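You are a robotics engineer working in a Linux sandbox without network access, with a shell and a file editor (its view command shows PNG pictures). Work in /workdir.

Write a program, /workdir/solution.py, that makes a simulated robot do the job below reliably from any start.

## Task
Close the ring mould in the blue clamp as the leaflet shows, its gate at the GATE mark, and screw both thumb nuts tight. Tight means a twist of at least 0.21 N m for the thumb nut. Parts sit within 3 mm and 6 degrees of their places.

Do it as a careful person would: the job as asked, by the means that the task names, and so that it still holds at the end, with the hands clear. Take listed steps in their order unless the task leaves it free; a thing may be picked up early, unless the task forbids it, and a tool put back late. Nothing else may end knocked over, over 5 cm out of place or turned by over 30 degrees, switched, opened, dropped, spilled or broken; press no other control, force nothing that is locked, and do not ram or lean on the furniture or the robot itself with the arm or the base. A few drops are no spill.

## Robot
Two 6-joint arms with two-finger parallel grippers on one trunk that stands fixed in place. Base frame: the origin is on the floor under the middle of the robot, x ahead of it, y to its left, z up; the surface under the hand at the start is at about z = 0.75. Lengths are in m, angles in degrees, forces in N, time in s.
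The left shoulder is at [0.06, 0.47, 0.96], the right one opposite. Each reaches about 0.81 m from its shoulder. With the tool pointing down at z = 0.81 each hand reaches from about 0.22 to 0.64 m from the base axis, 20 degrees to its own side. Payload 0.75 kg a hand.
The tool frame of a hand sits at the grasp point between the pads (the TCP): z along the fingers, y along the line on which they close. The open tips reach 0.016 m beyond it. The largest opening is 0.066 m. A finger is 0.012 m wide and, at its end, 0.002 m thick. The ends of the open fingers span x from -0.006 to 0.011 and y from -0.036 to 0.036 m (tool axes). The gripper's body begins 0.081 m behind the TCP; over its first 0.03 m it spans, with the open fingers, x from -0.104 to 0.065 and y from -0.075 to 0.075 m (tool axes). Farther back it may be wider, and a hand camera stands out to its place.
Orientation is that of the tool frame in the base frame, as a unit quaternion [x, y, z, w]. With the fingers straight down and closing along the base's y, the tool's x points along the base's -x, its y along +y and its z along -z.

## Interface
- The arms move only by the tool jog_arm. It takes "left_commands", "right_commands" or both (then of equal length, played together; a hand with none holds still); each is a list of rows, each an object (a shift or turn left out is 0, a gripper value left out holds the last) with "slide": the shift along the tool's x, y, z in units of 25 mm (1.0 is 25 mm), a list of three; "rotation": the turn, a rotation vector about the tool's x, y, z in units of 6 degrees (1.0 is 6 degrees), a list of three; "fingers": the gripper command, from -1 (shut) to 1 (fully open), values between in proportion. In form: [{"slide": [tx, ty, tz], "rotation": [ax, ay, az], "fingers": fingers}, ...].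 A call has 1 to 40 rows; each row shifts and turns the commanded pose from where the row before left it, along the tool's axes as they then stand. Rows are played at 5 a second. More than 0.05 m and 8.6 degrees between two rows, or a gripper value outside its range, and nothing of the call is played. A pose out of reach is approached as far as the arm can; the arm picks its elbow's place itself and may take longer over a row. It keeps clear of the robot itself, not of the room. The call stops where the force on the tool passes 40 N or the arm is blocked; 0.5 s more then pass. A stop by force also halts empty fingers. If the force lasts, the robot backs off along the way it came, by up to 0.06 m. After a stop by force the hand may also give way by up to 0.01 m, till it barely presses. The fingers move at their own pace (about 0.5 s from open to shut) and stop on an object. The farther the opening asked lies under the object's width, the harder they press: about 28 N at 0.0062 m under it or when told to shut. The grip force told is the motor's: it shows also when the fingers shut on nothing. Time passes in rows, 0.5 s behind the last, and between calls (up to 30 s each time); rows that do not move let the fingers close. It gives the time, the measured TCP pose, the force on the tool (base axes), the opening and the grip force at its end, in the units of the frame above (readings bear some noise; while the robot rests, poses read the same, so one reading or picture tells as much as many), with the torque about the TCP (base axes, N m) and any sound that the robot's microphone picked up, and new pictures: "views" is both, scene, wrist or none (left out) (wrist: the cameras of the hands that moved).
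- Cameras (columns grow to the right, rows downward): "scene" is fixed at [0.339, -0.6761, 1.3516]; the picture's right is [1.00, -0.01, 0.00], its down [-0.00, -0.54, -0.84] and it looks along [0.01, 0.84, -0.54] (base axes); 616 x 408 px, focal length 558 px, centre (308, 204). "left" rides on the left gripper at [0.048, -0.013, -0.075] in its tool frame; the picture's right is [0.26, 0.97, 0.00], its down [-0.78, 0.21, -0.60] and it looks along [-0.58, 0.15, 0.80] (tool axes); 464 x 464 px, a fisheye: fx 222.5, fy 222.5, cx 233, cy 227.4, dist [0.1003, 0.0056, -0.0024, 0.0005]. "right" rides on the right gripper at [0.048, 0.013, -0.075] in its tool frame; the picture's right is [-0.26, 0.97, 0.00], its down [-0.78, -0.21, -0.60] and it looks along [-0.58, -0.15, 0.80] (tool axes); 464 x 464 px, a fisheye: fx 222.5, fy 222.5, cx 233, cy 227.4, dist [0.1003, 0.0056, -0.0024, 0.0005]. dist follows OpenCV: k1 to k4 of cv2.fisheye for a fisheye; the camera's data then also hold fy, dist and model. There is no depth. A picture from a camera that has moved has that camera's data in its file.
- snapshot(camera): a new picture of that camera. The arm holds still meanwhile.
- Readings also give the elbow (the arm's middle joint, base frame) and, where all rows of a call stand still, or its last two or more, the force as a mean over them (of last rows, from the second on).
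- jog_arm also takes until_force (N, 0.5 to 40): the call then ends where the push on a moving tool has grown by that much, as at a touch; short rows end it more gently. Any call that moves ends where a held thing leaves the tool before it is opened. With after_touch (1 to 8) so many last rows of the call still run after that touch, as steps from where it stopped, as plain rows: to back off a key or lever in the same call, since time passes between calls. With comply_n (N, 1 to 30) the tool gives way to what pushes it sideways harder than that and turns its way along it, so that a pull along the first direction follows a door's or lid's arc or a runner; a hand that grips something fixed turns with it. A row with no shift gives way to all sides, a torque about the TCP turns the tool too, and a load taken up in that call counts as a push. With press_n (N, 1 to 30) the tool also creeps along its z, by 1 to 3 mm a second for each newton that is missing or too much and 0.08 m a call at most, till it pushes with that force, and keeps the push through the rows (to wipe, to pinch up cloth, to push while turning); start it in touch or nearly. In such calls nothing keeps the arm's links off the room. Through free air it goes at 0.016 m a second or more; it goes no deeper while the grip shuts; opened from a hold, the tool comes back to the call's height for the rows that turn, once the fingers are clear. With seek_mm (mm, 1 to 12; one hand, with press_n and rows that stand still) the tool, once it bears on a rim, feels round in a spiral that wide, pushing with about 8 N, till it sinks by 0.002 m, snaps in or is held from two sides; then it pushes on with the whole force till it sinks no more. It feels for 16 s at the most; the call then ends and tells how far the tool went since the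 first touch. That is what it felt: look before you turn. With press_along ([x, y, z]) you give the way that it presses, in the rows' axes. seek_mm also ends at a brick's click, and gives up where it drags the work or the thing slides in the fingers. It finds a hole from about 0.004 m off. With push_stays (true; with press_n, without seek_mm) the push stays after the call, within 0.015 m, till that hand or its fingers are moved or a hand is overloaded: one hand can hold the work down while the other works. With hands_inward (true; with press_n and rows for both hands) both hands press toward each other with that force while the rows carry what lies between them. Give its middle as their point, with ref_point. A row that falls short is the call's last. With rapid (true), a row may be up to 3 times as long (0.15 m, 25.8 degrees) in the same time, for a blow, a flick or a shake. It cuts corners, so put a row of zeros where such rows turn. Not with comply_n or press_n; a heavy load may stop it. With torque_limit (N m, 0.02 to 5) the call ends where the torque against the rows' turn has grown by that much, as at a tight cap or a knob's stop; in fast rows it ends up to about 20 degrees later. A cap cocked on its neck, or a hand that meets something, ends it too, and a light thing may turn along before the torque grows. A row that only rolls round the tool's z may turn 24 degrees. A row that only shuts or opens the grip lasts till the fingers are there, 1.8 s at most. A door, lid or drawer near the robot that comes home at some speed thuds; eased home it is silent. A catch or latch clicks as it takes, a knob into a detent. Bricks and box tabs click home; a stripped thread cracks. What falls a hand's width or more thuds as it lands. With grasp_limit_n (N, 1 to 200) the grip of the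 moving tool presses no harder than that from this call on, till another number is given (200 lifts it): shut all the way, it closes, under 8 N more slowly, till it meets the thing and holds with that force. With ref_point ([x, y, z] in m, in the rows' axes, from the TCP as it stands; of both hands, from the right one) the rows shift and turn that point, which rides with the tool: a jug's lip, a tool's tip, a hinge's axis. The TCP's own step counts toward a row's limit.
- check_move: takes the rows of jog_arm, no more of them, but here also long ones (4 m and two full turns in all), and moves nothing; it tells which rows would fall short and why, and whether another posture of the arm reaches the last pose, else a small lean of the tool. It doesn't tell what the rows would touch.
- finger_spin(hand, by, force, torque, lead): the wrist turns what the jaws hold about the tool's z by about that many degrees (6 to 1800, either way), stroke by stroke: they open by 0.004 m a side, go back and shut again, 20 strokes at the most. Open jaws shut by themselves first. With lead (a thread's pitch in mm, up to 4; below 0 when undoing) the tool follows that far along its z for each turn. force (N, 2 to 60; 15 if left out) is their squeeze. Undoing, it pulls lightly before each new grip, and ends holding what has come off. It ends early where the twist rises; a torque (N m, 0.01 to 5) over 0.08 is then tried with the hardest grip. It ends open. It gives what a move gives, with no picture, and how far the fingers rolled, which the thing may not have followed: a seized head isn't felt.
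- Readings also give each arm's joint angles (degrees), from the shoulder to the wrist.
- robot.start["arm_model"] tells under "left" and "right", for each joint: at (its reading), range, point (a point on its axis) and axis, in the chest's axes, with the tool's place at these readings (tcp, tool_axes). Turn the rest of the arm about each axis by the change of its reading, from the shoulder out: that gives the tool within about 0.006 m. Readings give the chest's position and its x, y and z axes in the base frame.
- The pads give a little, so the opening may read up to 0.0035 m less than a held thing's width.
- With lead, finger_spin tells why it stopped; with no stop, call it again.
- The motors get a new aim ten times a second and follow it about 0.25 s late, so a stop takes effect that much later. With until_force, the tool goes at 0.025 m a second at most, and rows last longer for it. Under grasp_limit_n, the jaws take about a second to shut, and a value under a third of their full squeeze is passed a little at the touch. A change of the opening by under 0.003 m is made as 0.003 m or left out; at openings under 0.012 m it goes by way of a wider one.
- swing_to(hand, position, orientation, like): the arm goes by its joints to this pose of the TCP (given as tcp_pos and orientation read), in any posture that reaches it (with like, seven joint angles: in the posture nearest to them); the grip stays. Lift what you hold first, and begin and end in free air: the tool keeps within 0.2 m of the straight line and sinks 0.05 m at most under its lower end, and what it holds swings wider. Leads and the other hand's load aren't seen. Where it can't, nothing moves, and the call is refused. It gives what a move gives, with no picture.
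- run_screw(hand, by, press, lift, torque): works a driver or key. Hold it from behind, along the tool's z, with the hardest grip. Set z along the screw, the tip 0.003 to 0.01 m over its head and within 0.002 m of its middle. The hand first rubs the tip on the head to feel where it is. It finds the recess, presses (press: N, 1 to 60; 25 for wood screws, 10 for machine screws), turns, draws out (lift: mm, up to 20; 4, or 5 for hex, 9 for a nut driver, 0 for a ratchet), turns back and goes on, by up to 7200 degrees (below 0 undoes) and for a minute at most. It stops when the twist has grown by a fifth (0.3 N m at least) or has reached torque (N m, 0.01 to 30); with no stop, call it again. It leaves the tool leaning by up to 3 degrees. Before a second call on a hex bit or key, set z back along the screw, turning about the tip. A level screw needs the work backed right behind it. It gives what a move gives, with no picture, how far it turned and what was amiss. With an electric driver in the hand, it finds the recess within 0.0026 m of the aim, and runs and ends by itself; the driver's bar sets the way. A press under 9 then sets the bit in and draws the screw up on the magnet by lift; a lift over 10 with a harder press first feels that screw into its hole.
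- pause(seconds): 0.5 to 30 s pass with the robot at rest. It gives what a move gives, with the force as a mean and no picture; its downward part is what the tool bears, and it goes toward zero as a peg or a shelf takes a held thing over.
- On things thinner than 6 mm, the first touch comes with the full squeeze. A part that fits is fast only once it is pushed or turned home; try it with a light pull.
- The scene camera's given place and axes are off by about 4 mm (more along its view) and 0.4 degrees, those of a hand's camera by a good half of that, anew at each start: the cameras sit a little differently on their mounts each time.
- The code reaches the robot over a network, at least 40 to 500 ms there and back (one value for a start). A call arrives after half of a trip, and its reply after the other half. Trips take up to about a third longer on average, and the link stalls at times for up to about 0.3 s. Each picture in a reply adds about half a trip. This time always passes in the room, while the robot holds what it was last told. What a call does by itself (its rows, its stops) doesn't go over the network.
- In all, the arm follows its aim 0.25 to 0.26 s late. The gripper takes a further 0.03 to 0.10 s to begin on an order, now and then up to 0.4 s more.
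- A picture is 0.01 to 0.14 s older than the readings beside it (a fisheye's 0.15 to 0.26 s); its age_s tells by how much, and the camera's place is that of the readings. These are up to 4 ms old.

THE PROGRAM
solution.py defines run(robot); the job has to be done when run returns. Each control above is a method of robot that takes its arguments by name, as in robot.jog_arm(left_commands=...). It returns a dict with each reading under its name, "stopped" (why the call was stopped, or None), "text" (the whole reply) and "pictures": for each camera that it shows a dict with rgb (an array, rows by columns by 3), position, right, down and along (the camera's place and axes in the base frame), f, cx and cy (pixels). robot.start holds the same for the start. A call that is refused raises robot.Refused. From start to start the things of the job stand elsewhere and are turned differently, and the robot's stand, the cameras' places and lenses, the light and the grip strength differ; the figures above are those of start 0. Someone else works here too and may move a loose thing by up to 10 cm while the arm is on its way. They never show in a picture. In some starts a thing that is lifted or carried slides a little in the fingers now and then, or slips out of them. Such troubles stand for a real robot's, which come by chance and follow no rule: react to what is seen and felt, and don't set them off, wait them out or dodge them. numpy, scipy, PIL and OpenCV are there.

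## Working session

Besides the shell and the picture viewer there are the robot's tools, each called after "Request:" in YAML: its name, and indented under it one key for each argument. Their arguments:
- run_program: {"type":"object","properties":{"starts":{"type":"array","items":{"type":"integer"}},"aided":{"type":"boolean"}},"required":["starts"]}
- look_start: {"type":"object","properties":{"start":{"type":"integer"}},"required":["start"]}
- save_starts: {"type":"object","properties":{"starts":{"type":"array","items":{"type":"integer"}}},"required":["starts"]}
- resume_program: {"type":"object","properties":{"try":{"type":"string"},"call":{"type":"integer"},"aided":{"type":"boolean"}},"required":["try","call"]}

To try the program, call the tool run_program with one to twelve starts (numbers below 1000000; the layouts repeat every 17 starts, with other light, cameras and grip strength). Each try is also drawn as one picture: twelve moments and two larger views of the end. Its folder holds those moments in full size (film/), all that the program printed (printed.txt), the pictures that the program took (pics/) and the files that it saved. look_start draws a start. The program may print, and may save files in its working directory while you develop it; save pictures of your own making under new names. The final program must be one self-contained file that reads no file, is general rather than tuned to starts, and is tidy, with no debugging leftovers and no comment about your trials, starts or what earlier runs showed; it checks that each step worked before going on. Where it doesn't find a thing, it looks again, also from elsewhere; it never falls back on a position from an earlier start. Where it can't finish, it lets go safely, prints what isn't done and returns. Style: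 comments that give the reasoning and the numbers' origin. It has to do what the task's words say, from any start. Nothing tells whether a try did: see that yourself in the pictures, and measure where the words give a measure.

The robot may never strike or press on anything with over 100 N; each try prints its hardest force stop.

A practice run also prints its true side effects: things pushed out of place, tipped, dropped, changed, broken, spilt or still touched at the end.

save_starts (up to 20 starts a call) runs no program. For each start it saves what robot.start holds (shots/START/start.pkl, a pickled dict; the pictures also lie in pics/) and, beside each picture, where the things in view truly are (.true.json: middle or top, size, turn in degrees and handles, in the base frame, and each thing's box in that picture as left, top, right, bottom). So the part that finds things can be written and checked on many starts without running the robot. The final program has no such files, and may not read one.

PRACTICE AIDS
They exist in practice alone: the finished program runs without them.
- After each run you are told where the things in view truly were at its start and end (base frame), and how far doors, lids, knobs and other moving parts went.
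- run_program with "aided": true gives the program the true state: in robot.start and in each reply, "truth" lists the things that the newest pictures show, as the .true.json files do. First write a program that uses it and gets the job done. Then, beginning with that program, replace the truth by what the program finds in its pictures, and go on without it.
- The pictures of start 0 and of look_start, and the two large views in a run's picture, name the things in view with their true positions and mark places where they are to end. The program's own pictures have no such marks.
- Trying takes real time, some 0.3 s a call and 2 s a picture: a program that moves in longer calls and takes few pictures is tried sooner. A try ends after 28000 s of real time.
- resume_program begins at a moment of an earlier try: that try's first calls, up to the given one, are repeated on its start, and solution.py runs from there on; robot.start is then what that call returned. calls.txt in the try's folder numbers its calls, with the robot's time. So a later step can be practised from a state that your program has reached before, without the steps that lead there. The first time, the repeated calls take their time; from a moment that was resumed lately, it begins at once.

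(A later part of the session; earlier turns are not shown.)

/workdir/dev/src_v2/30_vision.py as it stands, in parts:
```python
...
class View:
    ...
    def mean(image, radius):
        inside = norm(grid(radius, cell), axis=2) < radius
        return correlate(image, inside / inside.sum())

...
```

View /tmp/v.png

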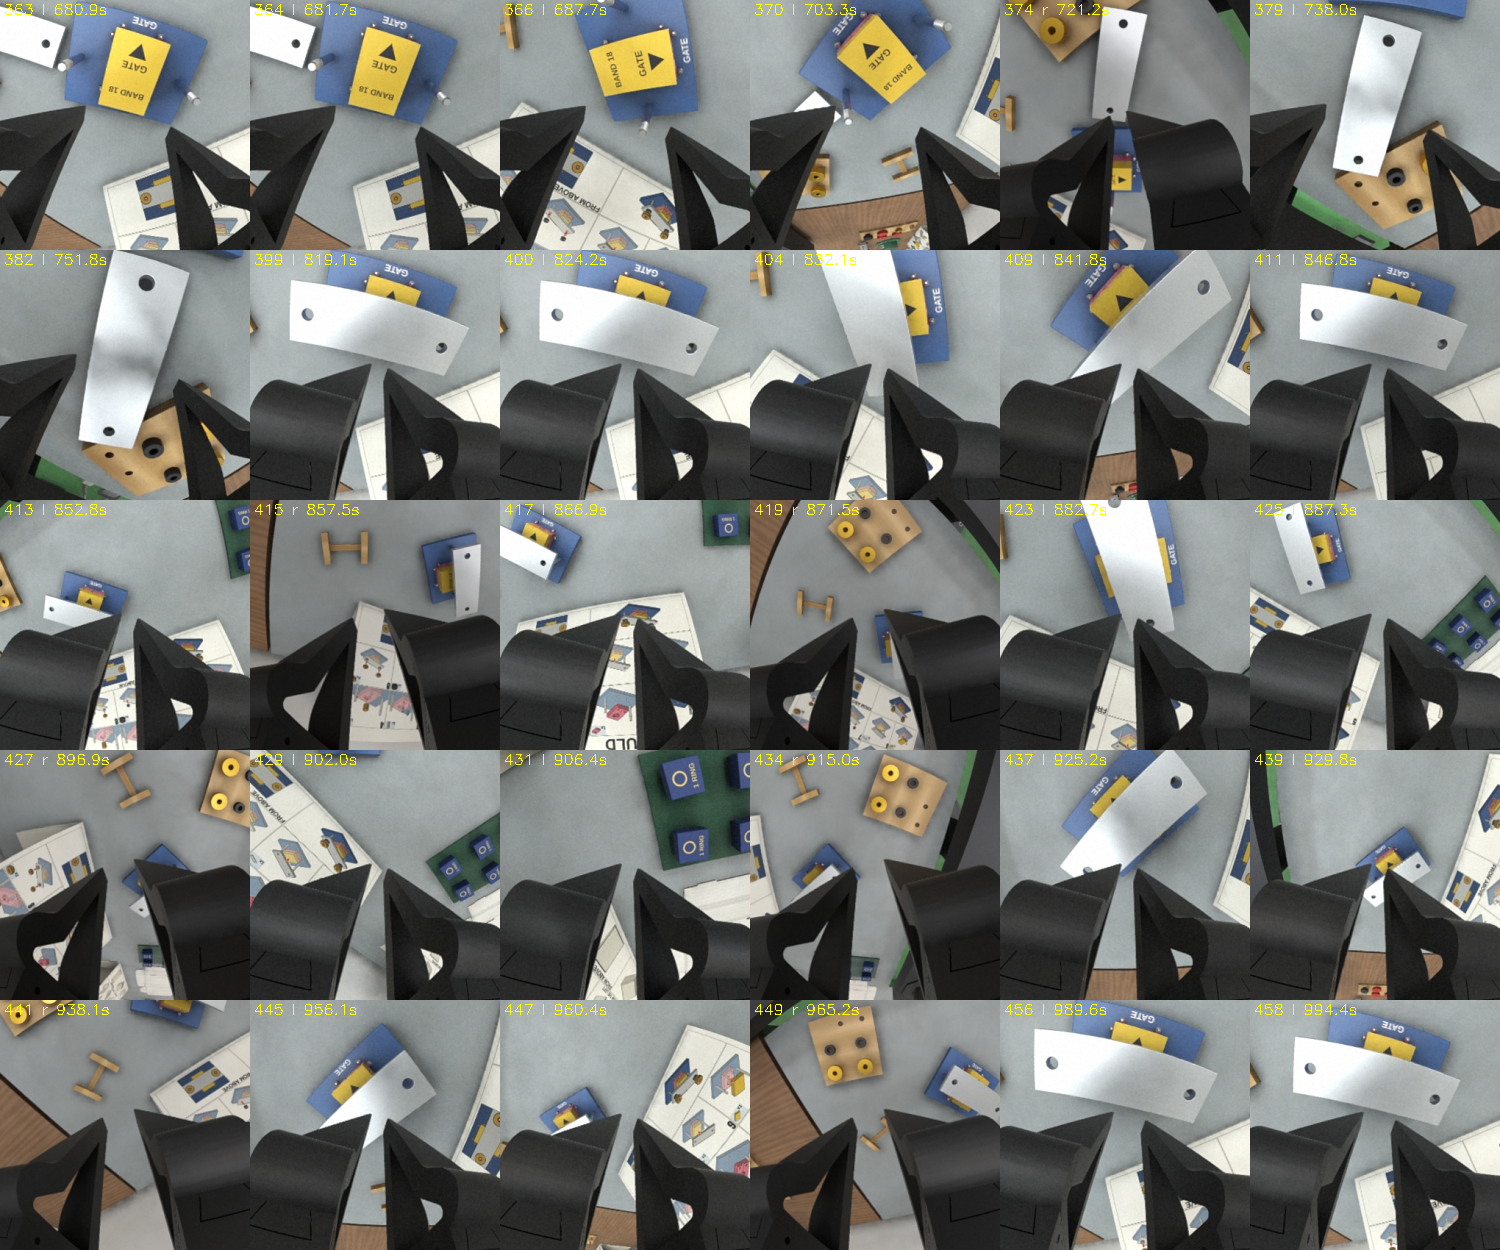

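View /workdir/runs/054_start151/film.png

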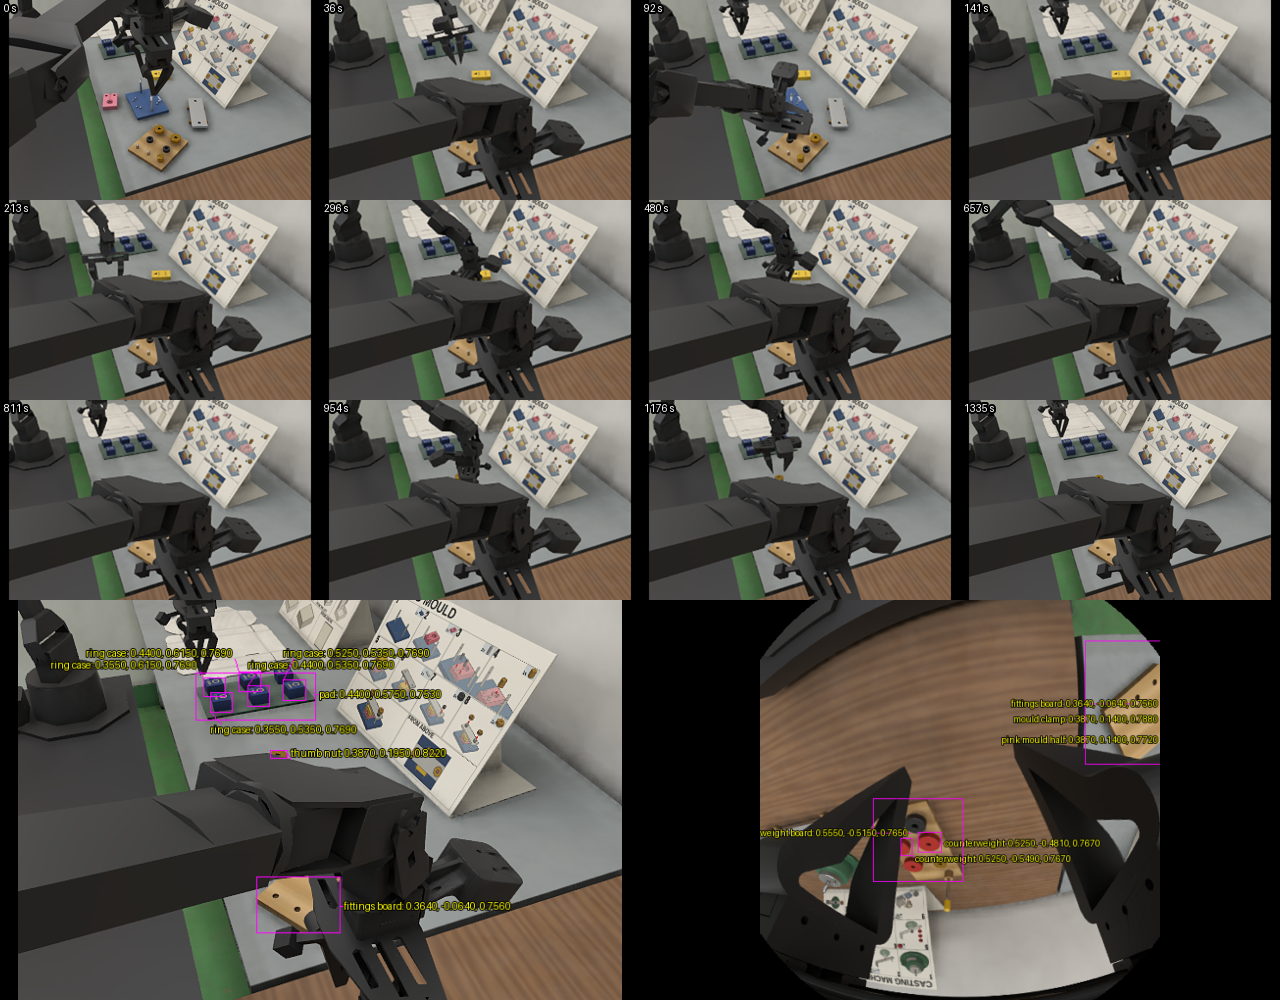

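```bash
cd /workdir; cat > /tmp/m.py <<'E'
import glob,cv2,numpy as np,os
rows=[]
def hues(f):
    im=cv2.GaussianBlur(cv2.imread(f),(0,0),1).astype(float)
    grey=(np.ptp(im,axis=2)<0.25*im.max(2))&(im.max(2)>50); im=im/np.median(im[grey],axis=0)
    b,g,r=np.moveaxis(im/(im.sum(2,keepdims=True)+0.1),2,0)
    big=lambda m:(lambda n,l,st,c:(st[1:,4].max(),c[1+st[1:,4].argmax()]) if n>1 else (0,(0,0)))(*cv2.connectedComponentsWithStats(m.astype(np.uint8)))
    return big((r-g>0.08)&(b-g>-0.03)&(im.mean(2)>0.4))
for s in range(142,152):
    fs=sorted((int(os.path.basename(f).split('_')[0]),f) for f in glob.glob(f'/workdir/runs/054_start{s}/pics/*left.png'))
    A=[(n,f,*hues(f)) for n,f in fs]
    n,f,a,(cx,cy)=[x for x in A if x[2]>2200][-1]; cx,cy=int(cx),int(cy)
    ims=[]
    im=cv2.copyMakeBorder(cv2.imread(f),150,150,150,150,0)[cy+40:cy+260,cx+40:cx+260]; im=cv2.resize(im,(300,300)); cv2.putText(im,f'{s} #{n}',(3,16),0,.6,(0,255,255),2); ims.append(im)
    n,f=fs[-1]; im=cv2.resize(cv2.imread(f)[20:320,80:380],(300,300)); cv2.putText(im,f'{s} #{n}',(3,16),0,.6,(0,255,255),2); ims.append(im)
    rows.append(np.vstack(ims))
cv2.imwrite('/tmp/v2.png',np.vstack([np.hstack(rows[:5]),np.hstack(rows[5:])]))
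E
python3 /tmp/m.py && echo made
```

```text
made
```

View /tmp/v2.png

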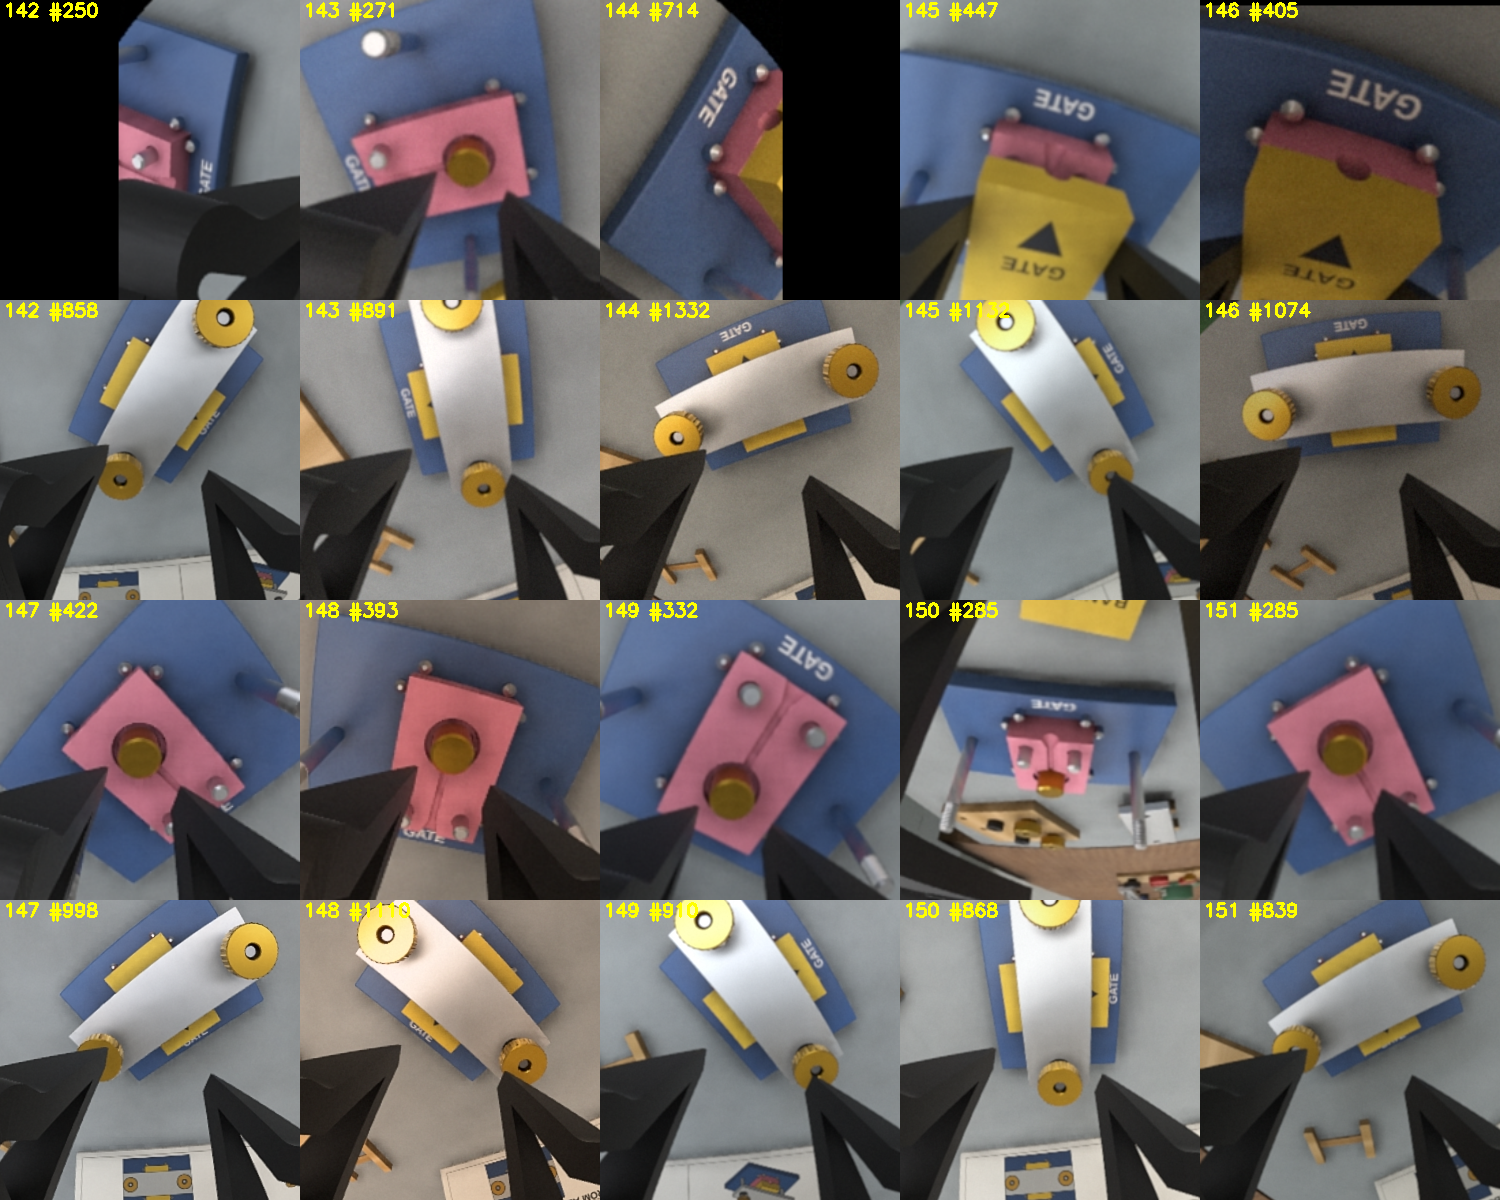

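```bash
cd /workdir; cat > /tmp/m.py <<'E'
import glob,cv2,numpy as np,os
def hues(f):
    im=cv2.GaussianBlur(cv2.imread(f),(0,0),1).astype(float)
    grey=(np.ptp(im,axis=2)<0.25*im.max(2))&(im.max(2)>50); im=im/np.median(im[grey],axis=0)
    b,g,r=np.moveaxis(im/(im.sum(2,keepdims=True)+0.1),2,0)
    big=lambda m:(lambda n,l,st,c:(st[1:,4].max(),c[1+st[1:,4].argmax()]) if n>1 else (0,(0,0)))(*cv2.connectedComponentsWithStats(m.astype(np.uint8)))
    return (*big((r-g>0.08)&(b-g>-0.03)&(im.mean(2)>0.4)), big((g-b>0.16)&(im.mean(2)>0.4))[0])
cols=[]
for s in (142,143,144,145,146,147,148,151):
    fs=sorted((int(os.path.basename(f).split('_')[0]),f) for f in glob.glob(f'/workdir/runs/054_start{s}/pics/*left.png'))
    A=[(n,f,*hues(f)) for n,f in fs]
    cover=next(x[0] for x in A if x[4]>9000 and x[0]>150)
    B=[x for x in A if x[2]>2200 and x[0]<cover and 100<x[3][0]<364]
    ims=[]
    for n,f,a,(cx,cy),_ in (B[-6],B[-4],B[-3],B[-1]):
        cx,cy=int(cx),int(cy)
        im=cv2.copyMakeBorder(cv2.imread(f),150,150,150,150,0)[cy+50:cy+250,cx+50:cx+250]; im=cv2.resize(im,(190,190)); cv2.putText(im,f'{s} #{n}',(3,16),0,.5,(0,255,255),1); ims.append(im)
    cols.append(np.vstack(ims))
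cv2.imwrite('/tmp/v2.png',np.hstack(cols))
E
python3 /tmp/m.py && echo made; for s in 142 143 144 145 146 147 148 149 150 151; do echo $s $(grep -ciE "thud|crack" runs/054_start$s/calls.txt); done; head -3 runs/054_start148/calls.txt | cut -c1-200; cmp solution.py runs/054_start151/solution.py && echo same
```

```text
made
142 0
143 0
144 0
145 0
146 0
147 0
148 0
149 0
150 0
151 0
1 2.1 s jog_arm
2 5.6 s jog_arm
3 6.7 s jog_arm
same
```

View /tmp/v2.png

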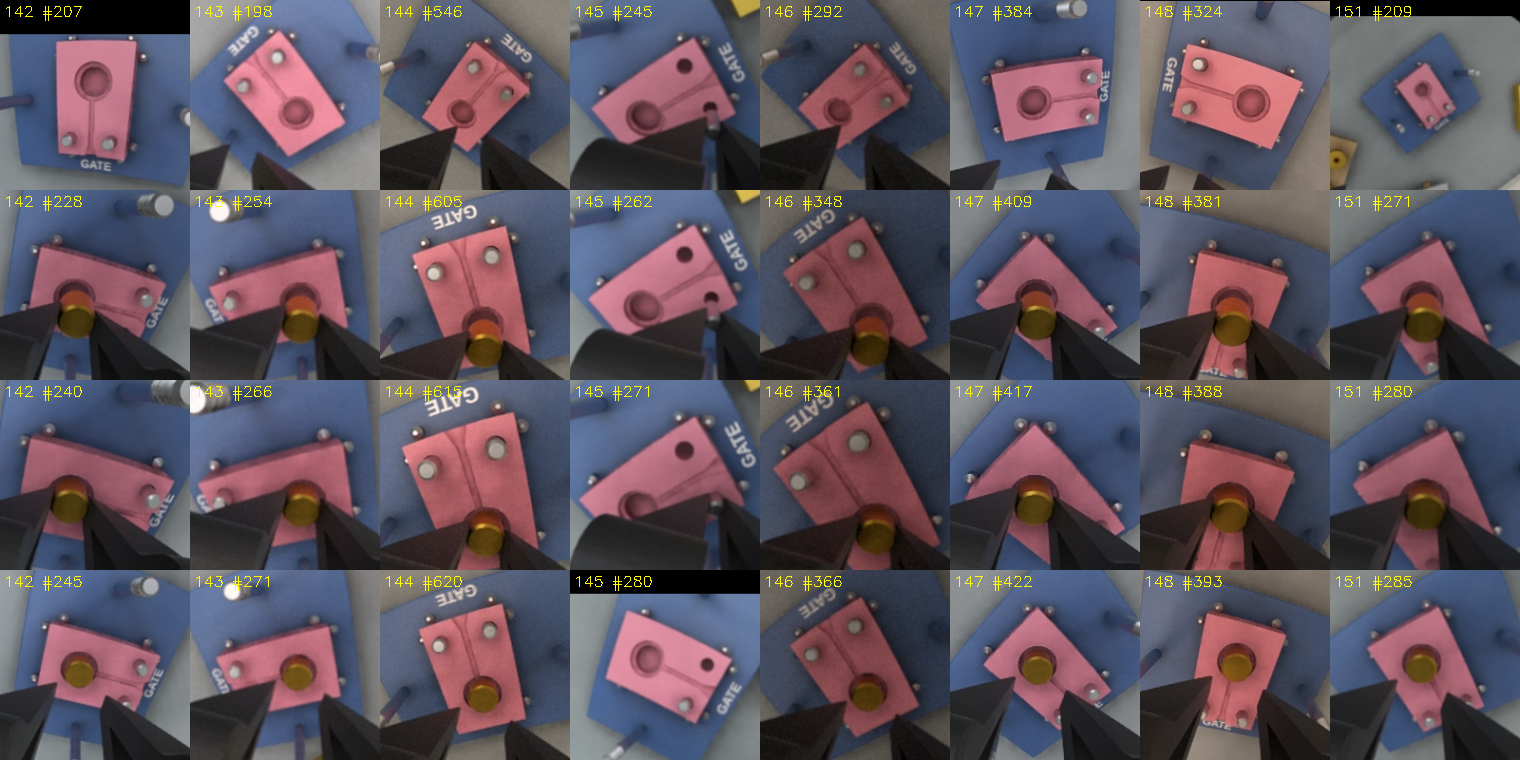

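```bash
cd /workdir; cat > /tmp/m.py <<'E'
import glob,cv2,numpy as np,os
def pics(s,side='left'): return sorted((int(os.path.basename(f).split('_')[0]),f) for f in glob.glob(f'/workdir/runs/054_start{s}/pics/*{side}.png'))
def tile(s,n,f):
    im=cv2.resize(cv2.imread(f)[30:350,70:390],(250,250)); cv2.putText(im,f'{s} #{n}',(3,16),0,.5,(0,255,255),1); return im
ims=[tile(145,n,f) for n,f in pics(145) if 370<=n<=425][-6:]
while len(ims)<6: ims.append(np.zeros((250,250,3),np.uint8))
rows=[np.hstack(ims)]
# pictures between the plate going on and the nuts being run down
for group in ((143,144,145),(146,148,151)):
    for s in group:
        P=pics(s); N=P[-1][0]; sel=[x for x in P if N-560<=x[0]<=N-300]
        rows.append(np.hstack([tile(s,*sel[i]) for i in np.linspace(0,len(sel)-1,6).astype(int)]))
cv2.imwrite('/tmp/v2.png',np.vstack(rows))
E
python3 /tmp/m.py && echo made; grep -vE "jog_arm$" runs/054_start148/calls.txt | head
```

```text
made
```

View /tmp/v2.png

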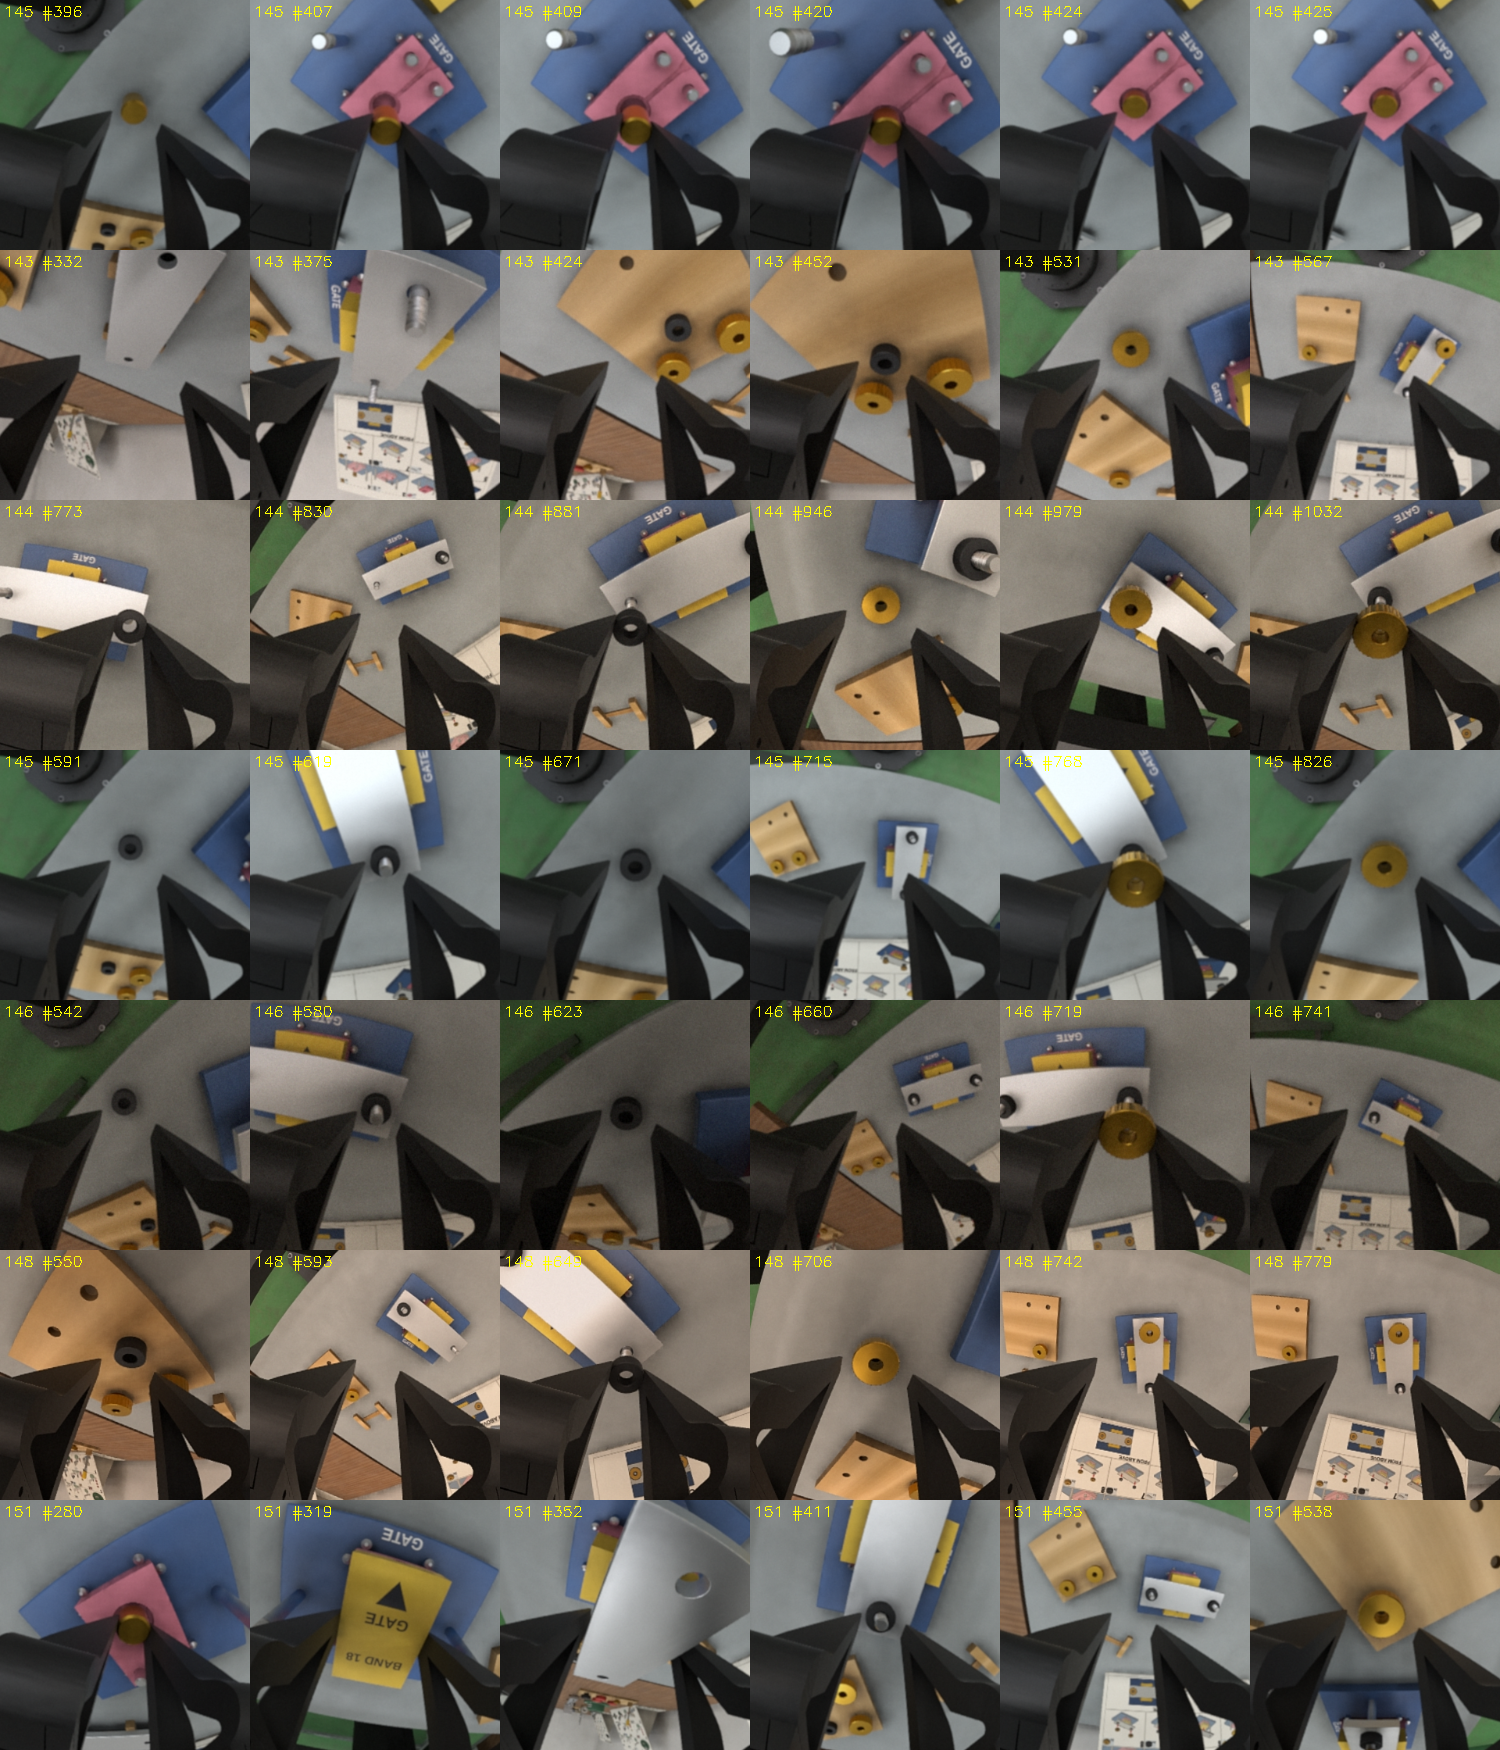

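Request:
run_program:
  starts: [152,153,154,155,156,157,158]

```text
start 152: the program ran to its end; ended at 1467 s after 912 calls; force stops 0; side effects: none; picture: runs/055_start152/film.png
truly, at the start (base frame, m): mould clamp middle [0.455, 0.105, 0.788], turned -58.0 degrees; pink mould half middle [0.284, 0.063, 0.758], turned 84.0 degrees; brass core middle [0.346, -0.136, 0.772], turned -80.0 degrees; yellow mould half middle [0.413, 0.263, 0.758], turned -149.0 degrees; pressure plate middle [0.516, -0.074, 0.766], turned -109.0 degrees; locating pin middle [0.329, -0.058, 0.766], turned -80.0 degrees; spacer middle [0.373, -0.061, 0.767], turned -80.0 degrees; locating pin middle [0.336, -0.097, 0.766], turned -80.0 degrees; spacer middle [0.383, -0.12, 0.767], turned -80.0 degrees; thumb nut middle [0.417, -0.053, 0.77], turned -80.0 degrees; thumb nut middle [0.427, -0.112, 0.77], turned -80.0 degrees; fittings board middle [0.381, -0.09, 0.756], turned -80.0 degrees; plate rest middle [0.516, -0.074, 0.756], turned -109.0 degrees; mould leaflet middle [0.734, 0.106, 0.883], turned -90.0 degrees
truly, at the end (base frame, m): mould clamp middle [0.433, 0.136, 0.788], turned -57.0 degrees; pink mould half middle [0.434, 0.136, 0.772], turned -57.0 degrees; yellow mould half middle [0.434, 0.136, 0.788], turned -57.0 degrees; pressure plate middle [0.433, 0.136, 0.8], turned 123.0 degrees; spacer middle [0.462, 0.09, 0.809], turned -20.0 degrees; thumb nut middle [0.463, 0.09, 0.822], turned -88.0 degrees; thumb nut middle [0.403, 0.182, 0.822], turned -84.0 degrees; ring case middle [0.355, 0.485, 0.769], turned -94.0 degrees; ring case middle [0.44, 0.485, 0.769], turned -89.0 degrees; ring case middle [0.355, 0.565, 0.769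], turned -87.0 degrees; pad middle [0.44, 0.525, 0.753], turned -90.0 degrees; ring case middle [0.44, 0.565, 0.769], turned -85.0 degrees; ring case middle [0.525, 0.485, 0.769], turned -86.0 degrees; fittings board middle [0.381, -0.09, 0.756], turned -80.0 degrees; counterweight middle [0.525, -0.531, 0.767], turned -90.0 degrees; ring case middle [0.525, 0.565, 0.769], turned -93.0 degrees
Trouble: the yellow half isn't where it was seen
The mould is closed; the twist at its nuts read 0.40 and 0.41 N m.

start 153: the program ran to its end; ended at 1497 s after 879 calls; force stops 0; side effects: none; picture: runs/055_start153/film.png
truly, at the start (base frame, m): mould clamp middle [0.437, 0.118, 0.788], turned -166.0 degrees; pink mould half middle [0.29, 0.145, 0.758], turned 114.0 degrees; brass core middle [0.318, -0.118, 0.772], turned -104.0 degrees; yellow mould half middle [0.457, 0.238, 0.758], turned 83.0 degrees; pressure plate middle [0.493, -0.088, 0.766], turned -87.0 degrees; locating pin middle [0.334, -0.039, 0.766], turned -104.0 degrees; spacer middle [0.372, -0.059, 0.767], turned -104.0 degrees; locating pin middle [0.324, -0.078, 0.766], turned -104.0 degrees; spacer middle [0.358, -0.117, 0.767], turned -104.0 degrees; thumb nut middle [0.416, -0.07, 0.77], turned -104.0 degrees; thumb nut middle [0.402, -0.128, 0.77], turned -104.0 degrees; fittings board middle [0.368, -0.089, 0.756], turned -104.0 degrees; plate rest middle [0.493, -0.088, 0.756], turned -87.0 degrees; counterweight middle [0.525, -0.531, 0.767], turned -90.0 degrees; mould leaflet middle [0.747, 0.174, 0.883], turned -75.0 degrees
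truly, at the end (base frame, m): mould clamp middle [0.431, 0.127, 0.788], turned -165.0 degrees; pink mould half middle [0.432, 0.126, 0.772], turned -165.0 degrees; yellow mould half middle [0.432, 0.126, 0.788], turned -165.0 degrees; pressure plate middle [0.432, 0.126, 0.8], turned 15.0 degrees; spacer middle [0.484, 0.141, 0.809], turned -137.0 degrees; thumb nut middle [0.485, 0.141, 0.822], turned -89.0 degrees; thumb nut middle [0.378, 0.112, 0.822], turned -90.0 degrees; ring case middle [0.355, 0.485, 0.769], turned -94.0 degrees; ring case middle [0.44, 0.485, 0.769], turned -89.0 degrees; ring case middle [0.355, 0.565, 0.769], turned -87.0 degrees; pad middle [0.44, 0.525, 0.753], turned -90.0 degrees; ring case middle [0.44, 0.565, 0.769], turned -85.0 degrees; ring case middle [0.525, 0.485, 0.769], turned -86.0 degrees; fittings board middle [0.368, -0.089, 0.756], turned -104.0 degrees; counterweight middle [0.525, -0.531, 0.767], turned -90.0 degrees; plate rest middle [0.493, -0.088, 0.756], turned -87.0 degrees
Trouble: the yellow half isn't where it was seen
The mould is closed; the twist at its nuts read 0.40 and 0.38 N m.

start 154: the program ran to its end; ended at 1640 s after 980 calls; force stops 0; side effects: none; picture: runs/055_start154/film.png
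truly, at the start (base frame, m): mould clamp middle [0.422, 0.048, 0.788], turned 29.0 degrees; pink mould half middle [0.376, 0.201, 0.758], turned -106.0 degrees; brass core middle [0.298, -0.174, 0.772], turned -100.0 degrees; yellow mould half middle [0.29, 0.099, 0.758], turned -177.0 degrees; pressure plate middle [0.533, -0.133, 0.766], turned -96.0 degrees; locating pin middle [0.309, -0.094, 0.766], turned -100.0 degrees; spacer middle [0.348, -0.112, 0.767], turned -100.0 degrees; locating pin middle [0.302, -0.134, 0.766], turned -100.0 degrees; spacer middle [0.338, -0.171, 0.767], turned -100.0 degrees; thumb nut middle [0.393, -0.12, 0.77], turned -100.0 degrees; thumb nut middle [0.382, -0.179, 0.77], turned -100.0 degrees; fittings board middle [0.346, -0.142, 0.756], turned -100.0 degrees; plate rest middle [0.533, -0.133, 0.756], turned -96.0 degrees; counterweight middle [0.525, -0.581, 0.767], turned -90.0 degrees
truly, at the end (base frame, m): mould clamp middle [0.409, 0.063, 0.788], turned 38.0 degrees; pink mould half middle [0.409, 0.062, 0.772], turned 38.0 degrees; yellow mould half middle [0.41, 0.062, 0.788], turned 38.0 degrees; pressure plate middle [0.41, 0.062, 0.8], turned 38.0 degrees; spacer middle [0.453, 0.096, 0.809], turned -92.0 degrees; spacer middle [0.366, 0.029, 0.809], turned 15.0 degrees; thumb nut middle [0.453, 0.097, 0.822], turned 8.0 degrees; thumb nut middle [0.366, 0.029, 0.822], turned -167.0 degrees; ring case middle [0.355, 0.435, 0.769], turned -94.0 degrees; ring case middle [0.355, 0.515, 0.769], turned -87.0 degrees; ring case middle [0.44, 0.435, 0.769], turned -89.0 degrees; pad middle [0.44, 0.475, 0.753], turned -90.0 degrees; fittings board middle [0.346, -0.141, 0.756], turned -100.0 degrees; ring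 case middle [0.44, 0.515, 0.769], turned -85.0 degrees; ring case middle [0.525, 0.435, 0.769], turned -86.0 degrees; ring case middle [0.525, 0.515, 0.769], turned -93.0 degrees
The mould is closed; the twist at its nuts read 0.46 and 0.38 N m.

start 155: the program ran to its end; ended at 1473 s after 858 calls; force stops 0; side effects: none; picture: runs/055_start155/film.png
truly, at the start (base frame, m): mould clamp middle [0.481, 0.195, 0.788], turned -145.0 degrees; pink mould half middle [0.478, 0.355, 0.758], turned 161.0 degrees; brass core middle [0.361, -0.084, 0.772], turned -96.0 degrees; yellow mould half middle [0.325, 0.068, 0.758], turned -100.0 degrees; pressure plate middle [0.538, -0.012, 0.766], turned -78.0 degrees; locating pin middle [0.366, -0.004, 0.766], turned -96.0 degrees; spacer middle [0.407, -0.019, 0.767], turned -96.0 degrees; locating pin middle [0.362, -0.044, 0.766], turned -96.0 degrees; spacer middle [0.401, -0.078, 0.767], turned -96.0 degrees; thumb nut middle [0.452, -0.023, 0.77], turned -96.0 degrees; thumb nut middle [0.445, -0.083, 0.77], turned -96.0 degrees; fittings board middle [0.407, -0.049, 0.756], turned -96.0 degrees; plate rest middle [0.538, -0.012, 0.756], turned -78.0 degrees; mould leaflet middle [0.715, 0.076, 0.883], turned -86.0 degrees
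truly, at the end (base frame, m): mould clamp middle [0.476, 0.2, 0.788], turned -145.0 degrees; pink mould half middle [0.476, 0.2, 0.772], turned -146.0 degrees; yellow mould half middle [0.476, 0.2, 0.788], turned -146.0 degrees; pressure plate middle [0.477, 0.2, 0.8], turned 35.0 degrees; spacer middle [0.522, 0.231, 0.809], turned -78.0 degrees; thumb nut middle [0.521, 0.231, 0.822], turned -80.0 degrees; thumb nut middle [0.431, 0.168, 0.822], turned -68.0 degrees; ring case middle [0.355, 0.535, 0.769], turned -94.0 degrees; counterweight middle [0.525, -0.481, 0.767], turned -90.0 degrees; ring case middle [0.355, 0.615, 0.769], turned -87.0 degrees; pad middle [0.44, 0.575, 0.753], turned -90.0 degrees; ring case middle [0.525, 0.535, 0.769], turned -86.0 degrees; ring case middle [0.44, 0.615, 0.769], turned -85.0 degrees; counterweight middle [0.525, -0.549, 0.767], turned -90.0 degrees; weight board middle [0.555, -0.515, 0.765], turned -90.0 degrees; fittings board middle [0.407, -0.048, 0.756], turned -96.0 degrees
The mould is closed; the twist at its nuts read 0.53 and 0.49 N m.

start 156: the program ran to its end; ended at 1588 s after 866 calls; force stops 0; side effects: none; picture: runs/055_start156/film.png
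truly, at the start (base frame, m): mould clamp middle [0.482, 0.16, 0.788], turned -83.0 degrees; pink mould half middle [0.389, 0.327, 0.758], turned 48.0 degrees; brass core middle [0.317, -0.113, 0.772], turned -80.0 degrees; yellow mould half middle [0.34, 0.19, 0.758], turned -97.0 degrees; pressure plate middle [0.504, -0.061, 0.766], turned -121.0 degrees; locating pin middle [0.301, -0.035, 0.766], turned -80.0 degrees; spacer middle [0.344, -0.037, 0.767], turned -80.0 degrees; locating pin middle [0.308, -0.074, 0.766], turned -80.0 degrees; spacer middle [0.354, -0.096, 0.767], turned -80.0 degrees; thumb nut middle [0.388, -0.03, 0.77], turned -80.0 degrees; thumb nut middle [0.398, -0.089, 0.77], turned -80.0 degrees; fittings board middle [0.352, -0.066, 0.756], turned -80.0 degrees; plate rest middle [0.504, -0.061, 0.756], turned -121.0 degrees; mould leaflet middle [0.73, 0.097, 0.883], turned -83.0 degrees
truly, at the end (base frame, m): mould clamp middle [0.479, 0.162, 0.788], turned -83.0 degrees; pink mould half middle [0.479, 0.162, 0.772], turned -83.0 degrees; yellow mould half middle [0.48, 0.162, 0.788], turned -83.0 degrees; pressure plate middle [0.479, 0.163, 0.8], turned 97.0 degrees; spacer middle [0.485, 0.108, 0.809], turned -43.0 degrees; spacer middle [0.472, 0.217, 0.809], turned 153.0 degrees; thumb nut middle [0.486, 0.107, 0.822], turned 153.0 degrees; thumb nut middle [0.472, 0.216, 0.822], turned 23.0 degrees; ring case middle [0.355, 0.535, 0.769], turned -94.0 degrees; ring case middle [0.44, 0.535, 0.769], turned -89.0 degrees; counterweight middle [0.525, -0.481, 0.767], turned -90.0 degrees; ring case middle [0.355, 0.615, 0.769], turned -87.0 degrees; pad middle [0.44, 0.575, 0.753], turned -90.0 degrees; fittings board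 middle [0.352, -0.066, 0.756], turned -80.0 degrees; ring case middle [0.525, 0.535, 0.769], turned -86.0 degrees; counterweight middle [0.525, -0.549, 0.767], turned -90.0 degrees
Trouble: the pressure plate isn't where it was seen
The mould is closed; the twist at its nuts read 0.51 and 0.39 N m.

start 157: the program ran to its end; ended at 1905 s after 969 calls; force stops 0; side effects: none; picture: runs/055_start157/film.png
truly, at the start (base frame, m): mould clamp middle [0.463, 0.06, 0.788], turned -119.0 degrees; pink mould half middle [0.425, 0.217, 0.758], turned 178.0 degrees; brass core middle [0.243, -0.155, 0.772], turned -102.0 degrees; yellow mould half middle [0.307, 0.103, 0.758], turned -83.0 degrees; pressure plate middle [0.502, -0.137, 0.766], turned -67.0 degrees; locating pin middle [0.257, -0.076, 0.766], turned -102.0 degrees; spacer middle [0.296, -0.094, 0.767], turned -102.0 degrees; locating pin middle [0.248, -0.115, 0.766], turned -102.0 degrees; spacer middle [0.283, -0.153, 0.767], turned -102.0 degrees; thumb nut middle [0.34, -0.103, 0.77], turned -102.0 degrees; thumb nut middle [0.327, -0.162, 0.77], turned -102.0 degrees; fittings board middle [0.292, -0.124, 0.756], turned -102.0 degrees; plate rest middle [0.502, -0.137, 0.756], turned -67.0 degrees; mould leaflet middle [0.701, 0.14, 0.883], turned -91.0 degrees; counterweight middle [0.475, -0.581, 0.767], turned -90.0 degrees
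truly, at the end (base frame, m): mould clamp middle [0.444, 0.081, 0.788], turned -134.0 degrees; pink mould half middle [0.444, 0.081, 0.772], turned -134.0 degrees; yellow mould half middle [0.445, 0.08, 0.788], turned -134.0 degrees; pressure plate middle [0.443, 0.081, 0.8], turned 46.0 degrees; spacer middle [0.406, 0.042, 0.809], turned -11.0 degrees; spacer middle [0.482, 0.121, 0.809], turned -84.0 degrees; thumb nut middle [0.482, 0.121, 0.822], turned -155.0 degrees; thumb nut middle [0.406, 0.042, 0.822], turned -108.0 degrees; fittings board middle [0.292, -0.124, 0.756], turned -102.0 degrees; counterweight middle [0.475, -0.581, 0.767], turned -90.0 degrees; weight board middle [0.505, -0.615, 0.765], turned -90.0 degrees; counterweight middle [0.475, -0.649, 0.767], turned -90.0 degrees; stop rod middle [0.605, -0.58, 0.81], turned -90.0 degrees; counterweight middle [0.545, -0.649, 0.767], turned -90.0 degrees
Trouble: the pressure plate has left the fingers
The mould is closed; the twist at its nuts read 0.48 and 0.48 N m.

start 158: the program ran to its end; ended at 1912 s after 974 calls; force stops 0; side effects: none; picture: runs/055_start158/film.png
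truly, at the start (base frame, m): mould clamp middle [0.45, 0.108, 0.788], turned -33.0 degrees; pink mould half middle [0.292, 0.288, 0.758], turned 82.0 degrees; brass core middle [0.27, -0.206, 0.772], turned -85.0 degrees; yellow mould half middle [0.422, 0.289, 0.758], turned 145.0 degrees; pressure plate middle [0.451, -0.138, 0.766], turned -88.0 degrees; locating pin middle [0.261, -0.126, 0.766], turned -85.0 degrees; spacer middle [0.303, -0.133, 0.767], turned -85.0 degrees; locating pin middle [0.264, -0.166, 0.766], turned -85.0 degrees; spacer middle [0.308, -0.193, 0.767], turned -85.0 degrees; thumb nut middle [0.348, -0.13, 0.77], turned -85.0 degrees; thumb nut middle [0.353, -0.189, 0.77], turned -85.0 degrees; fittings board middle [0.309, -0.163, 0.756], turned -85.0 degrees; plate rest middle [0.451, -0.138, 0.756], turned -88.0 degrees; mould leaflet middle [0.703, 0.11, 0.883], turned -83.0 degrees; counterweight middle [0.475, -0.581, 0.767], turned -90.0 degrees; stop rod middle [0.605, -0.58, 0.81], turned -90.0 degrees
truly, at the end (base frame, m): mould clamp middle [0.429, 0.128, 0.788], turned -34.0 degrees; pink mould half middle [0.429, 0.127, 0.772], turned -34.0 degrees; yellow mould half middle [0.429, 0.127, 0.788], turned -34.0 degrees; pressure plate middle [0.429, 0.128, 0.8], turned -33.0 degrees; spacer middle [0.475, 0.098, 0.809], turned -42.0 degrees; thumb nut middle [0.383, 0.158, 0.822], turned -92.0 degrees; thumb nut middle [0.474, 0.097, 0.822], turned -77.0 degrees; ring case middle [0.305, 0.435, 0.769], turned -94.0 degrees; ring case middle [0.39, 0.435, 0.769], turned -89.0 degrees; ring case middle [0.305, 0.515, 0.769], turned -87.0 degrees; pad middle [0.39, 0.475, 0.753], turned -90.0 degrees; ring case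 middle [0.475, 0.435, 0.769], turned -86.0 degrees; fittings board middle [0.309, -0.162, 0.756], turned -86.0 degrees; ring case middle [0.475, 0.515, 0.769], turned -93.0 degrees; plate rest middle [0.451, -0.138, 0.756], turned -88.0 degrees; counterweight middle [0.475, -0.581, 0.767], turned -90.0 degrees
The mould is closed; the twist at its nuts read 0.40 and 0.39 N m.
```

```bash
cd /workdir; cat > /tmp/m.py <<'E'
import glob,cv2,numpy as np,os
def hues(f):
    im=cv2.GaussianBlur(cv2.imread(f),(0,0),1).astype(float)
    grey=(np.ptp(im,axis=2)<0.25*im.max(2))&(im.max(2)>50); im=im/np.median(im[grey],axis=0)
    b,g,r=np.moveaxis(im/(im.sum(2,keepdims=True)+0.1),2,0)
    big=lambda m:(lambda n,l,st,c:(st[1:,4].max(),c[1+st[1:,4].argmax()]) if n>1 else (0,(0,0)))(*cv2.connectedComponentsWithStats(m.astype(np.uint8)))
    return (*big((r-g>0.08)&(b-g>-0.03)&(im.mean(2)>0.4)), big((g-b>0.16)&(im.mean(2)>0.4))[0])
def lab(im,s,n): im=cv2.resize(im,(215,215)); cv2.putText(im,f'{s} #{n}',(3,16),0,.5,(0,255,255),1); return im
cols=[]
for s in range(152,159):
    fs=sorted((int(os.path.basename(f).split('_')[0]),f) for f in glob.glob(f'/workdir/runs/055_start{s}/pics/*left.png'))
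    A=[(n,f,*hues(f)) for n,f in fs]
    cover=next(x[0] for x in A if x[4]>9000 and x[0]>240)
    B=[x for x in A if x[2]>2200 and x[0]<cover and 100<x[3][0]<364]
    ims=[]
    for n,f,a,(cx,cy),_ in (B[-7],B[-6],B[-2],B[-1]):
        cx,cy=int(cx),int(cy)
        ims.append(lab(cv2.copyMakeBorder(cv2.imread(f),150,150,150,150,0)[cy+50:cy+250,cx+50:cx+250],s,n))
    n,f=fs[-1]; ims.append(lab(cv2.imread(f)[20:320,80:380],s,n))
    cols.append(np.vstack(ims))
cv2.imwrite('/tmp/v2.png',np.hstack(cols))
E
python3 /tmp/m.py && echo made; cmp solution.py runs/055_start158/solution.py && echo same; grep -niE "start [0-9]|trial|debug|todo|run [0-9]|open\(|pickle|truth" solution.py
```

```text
made
same
```

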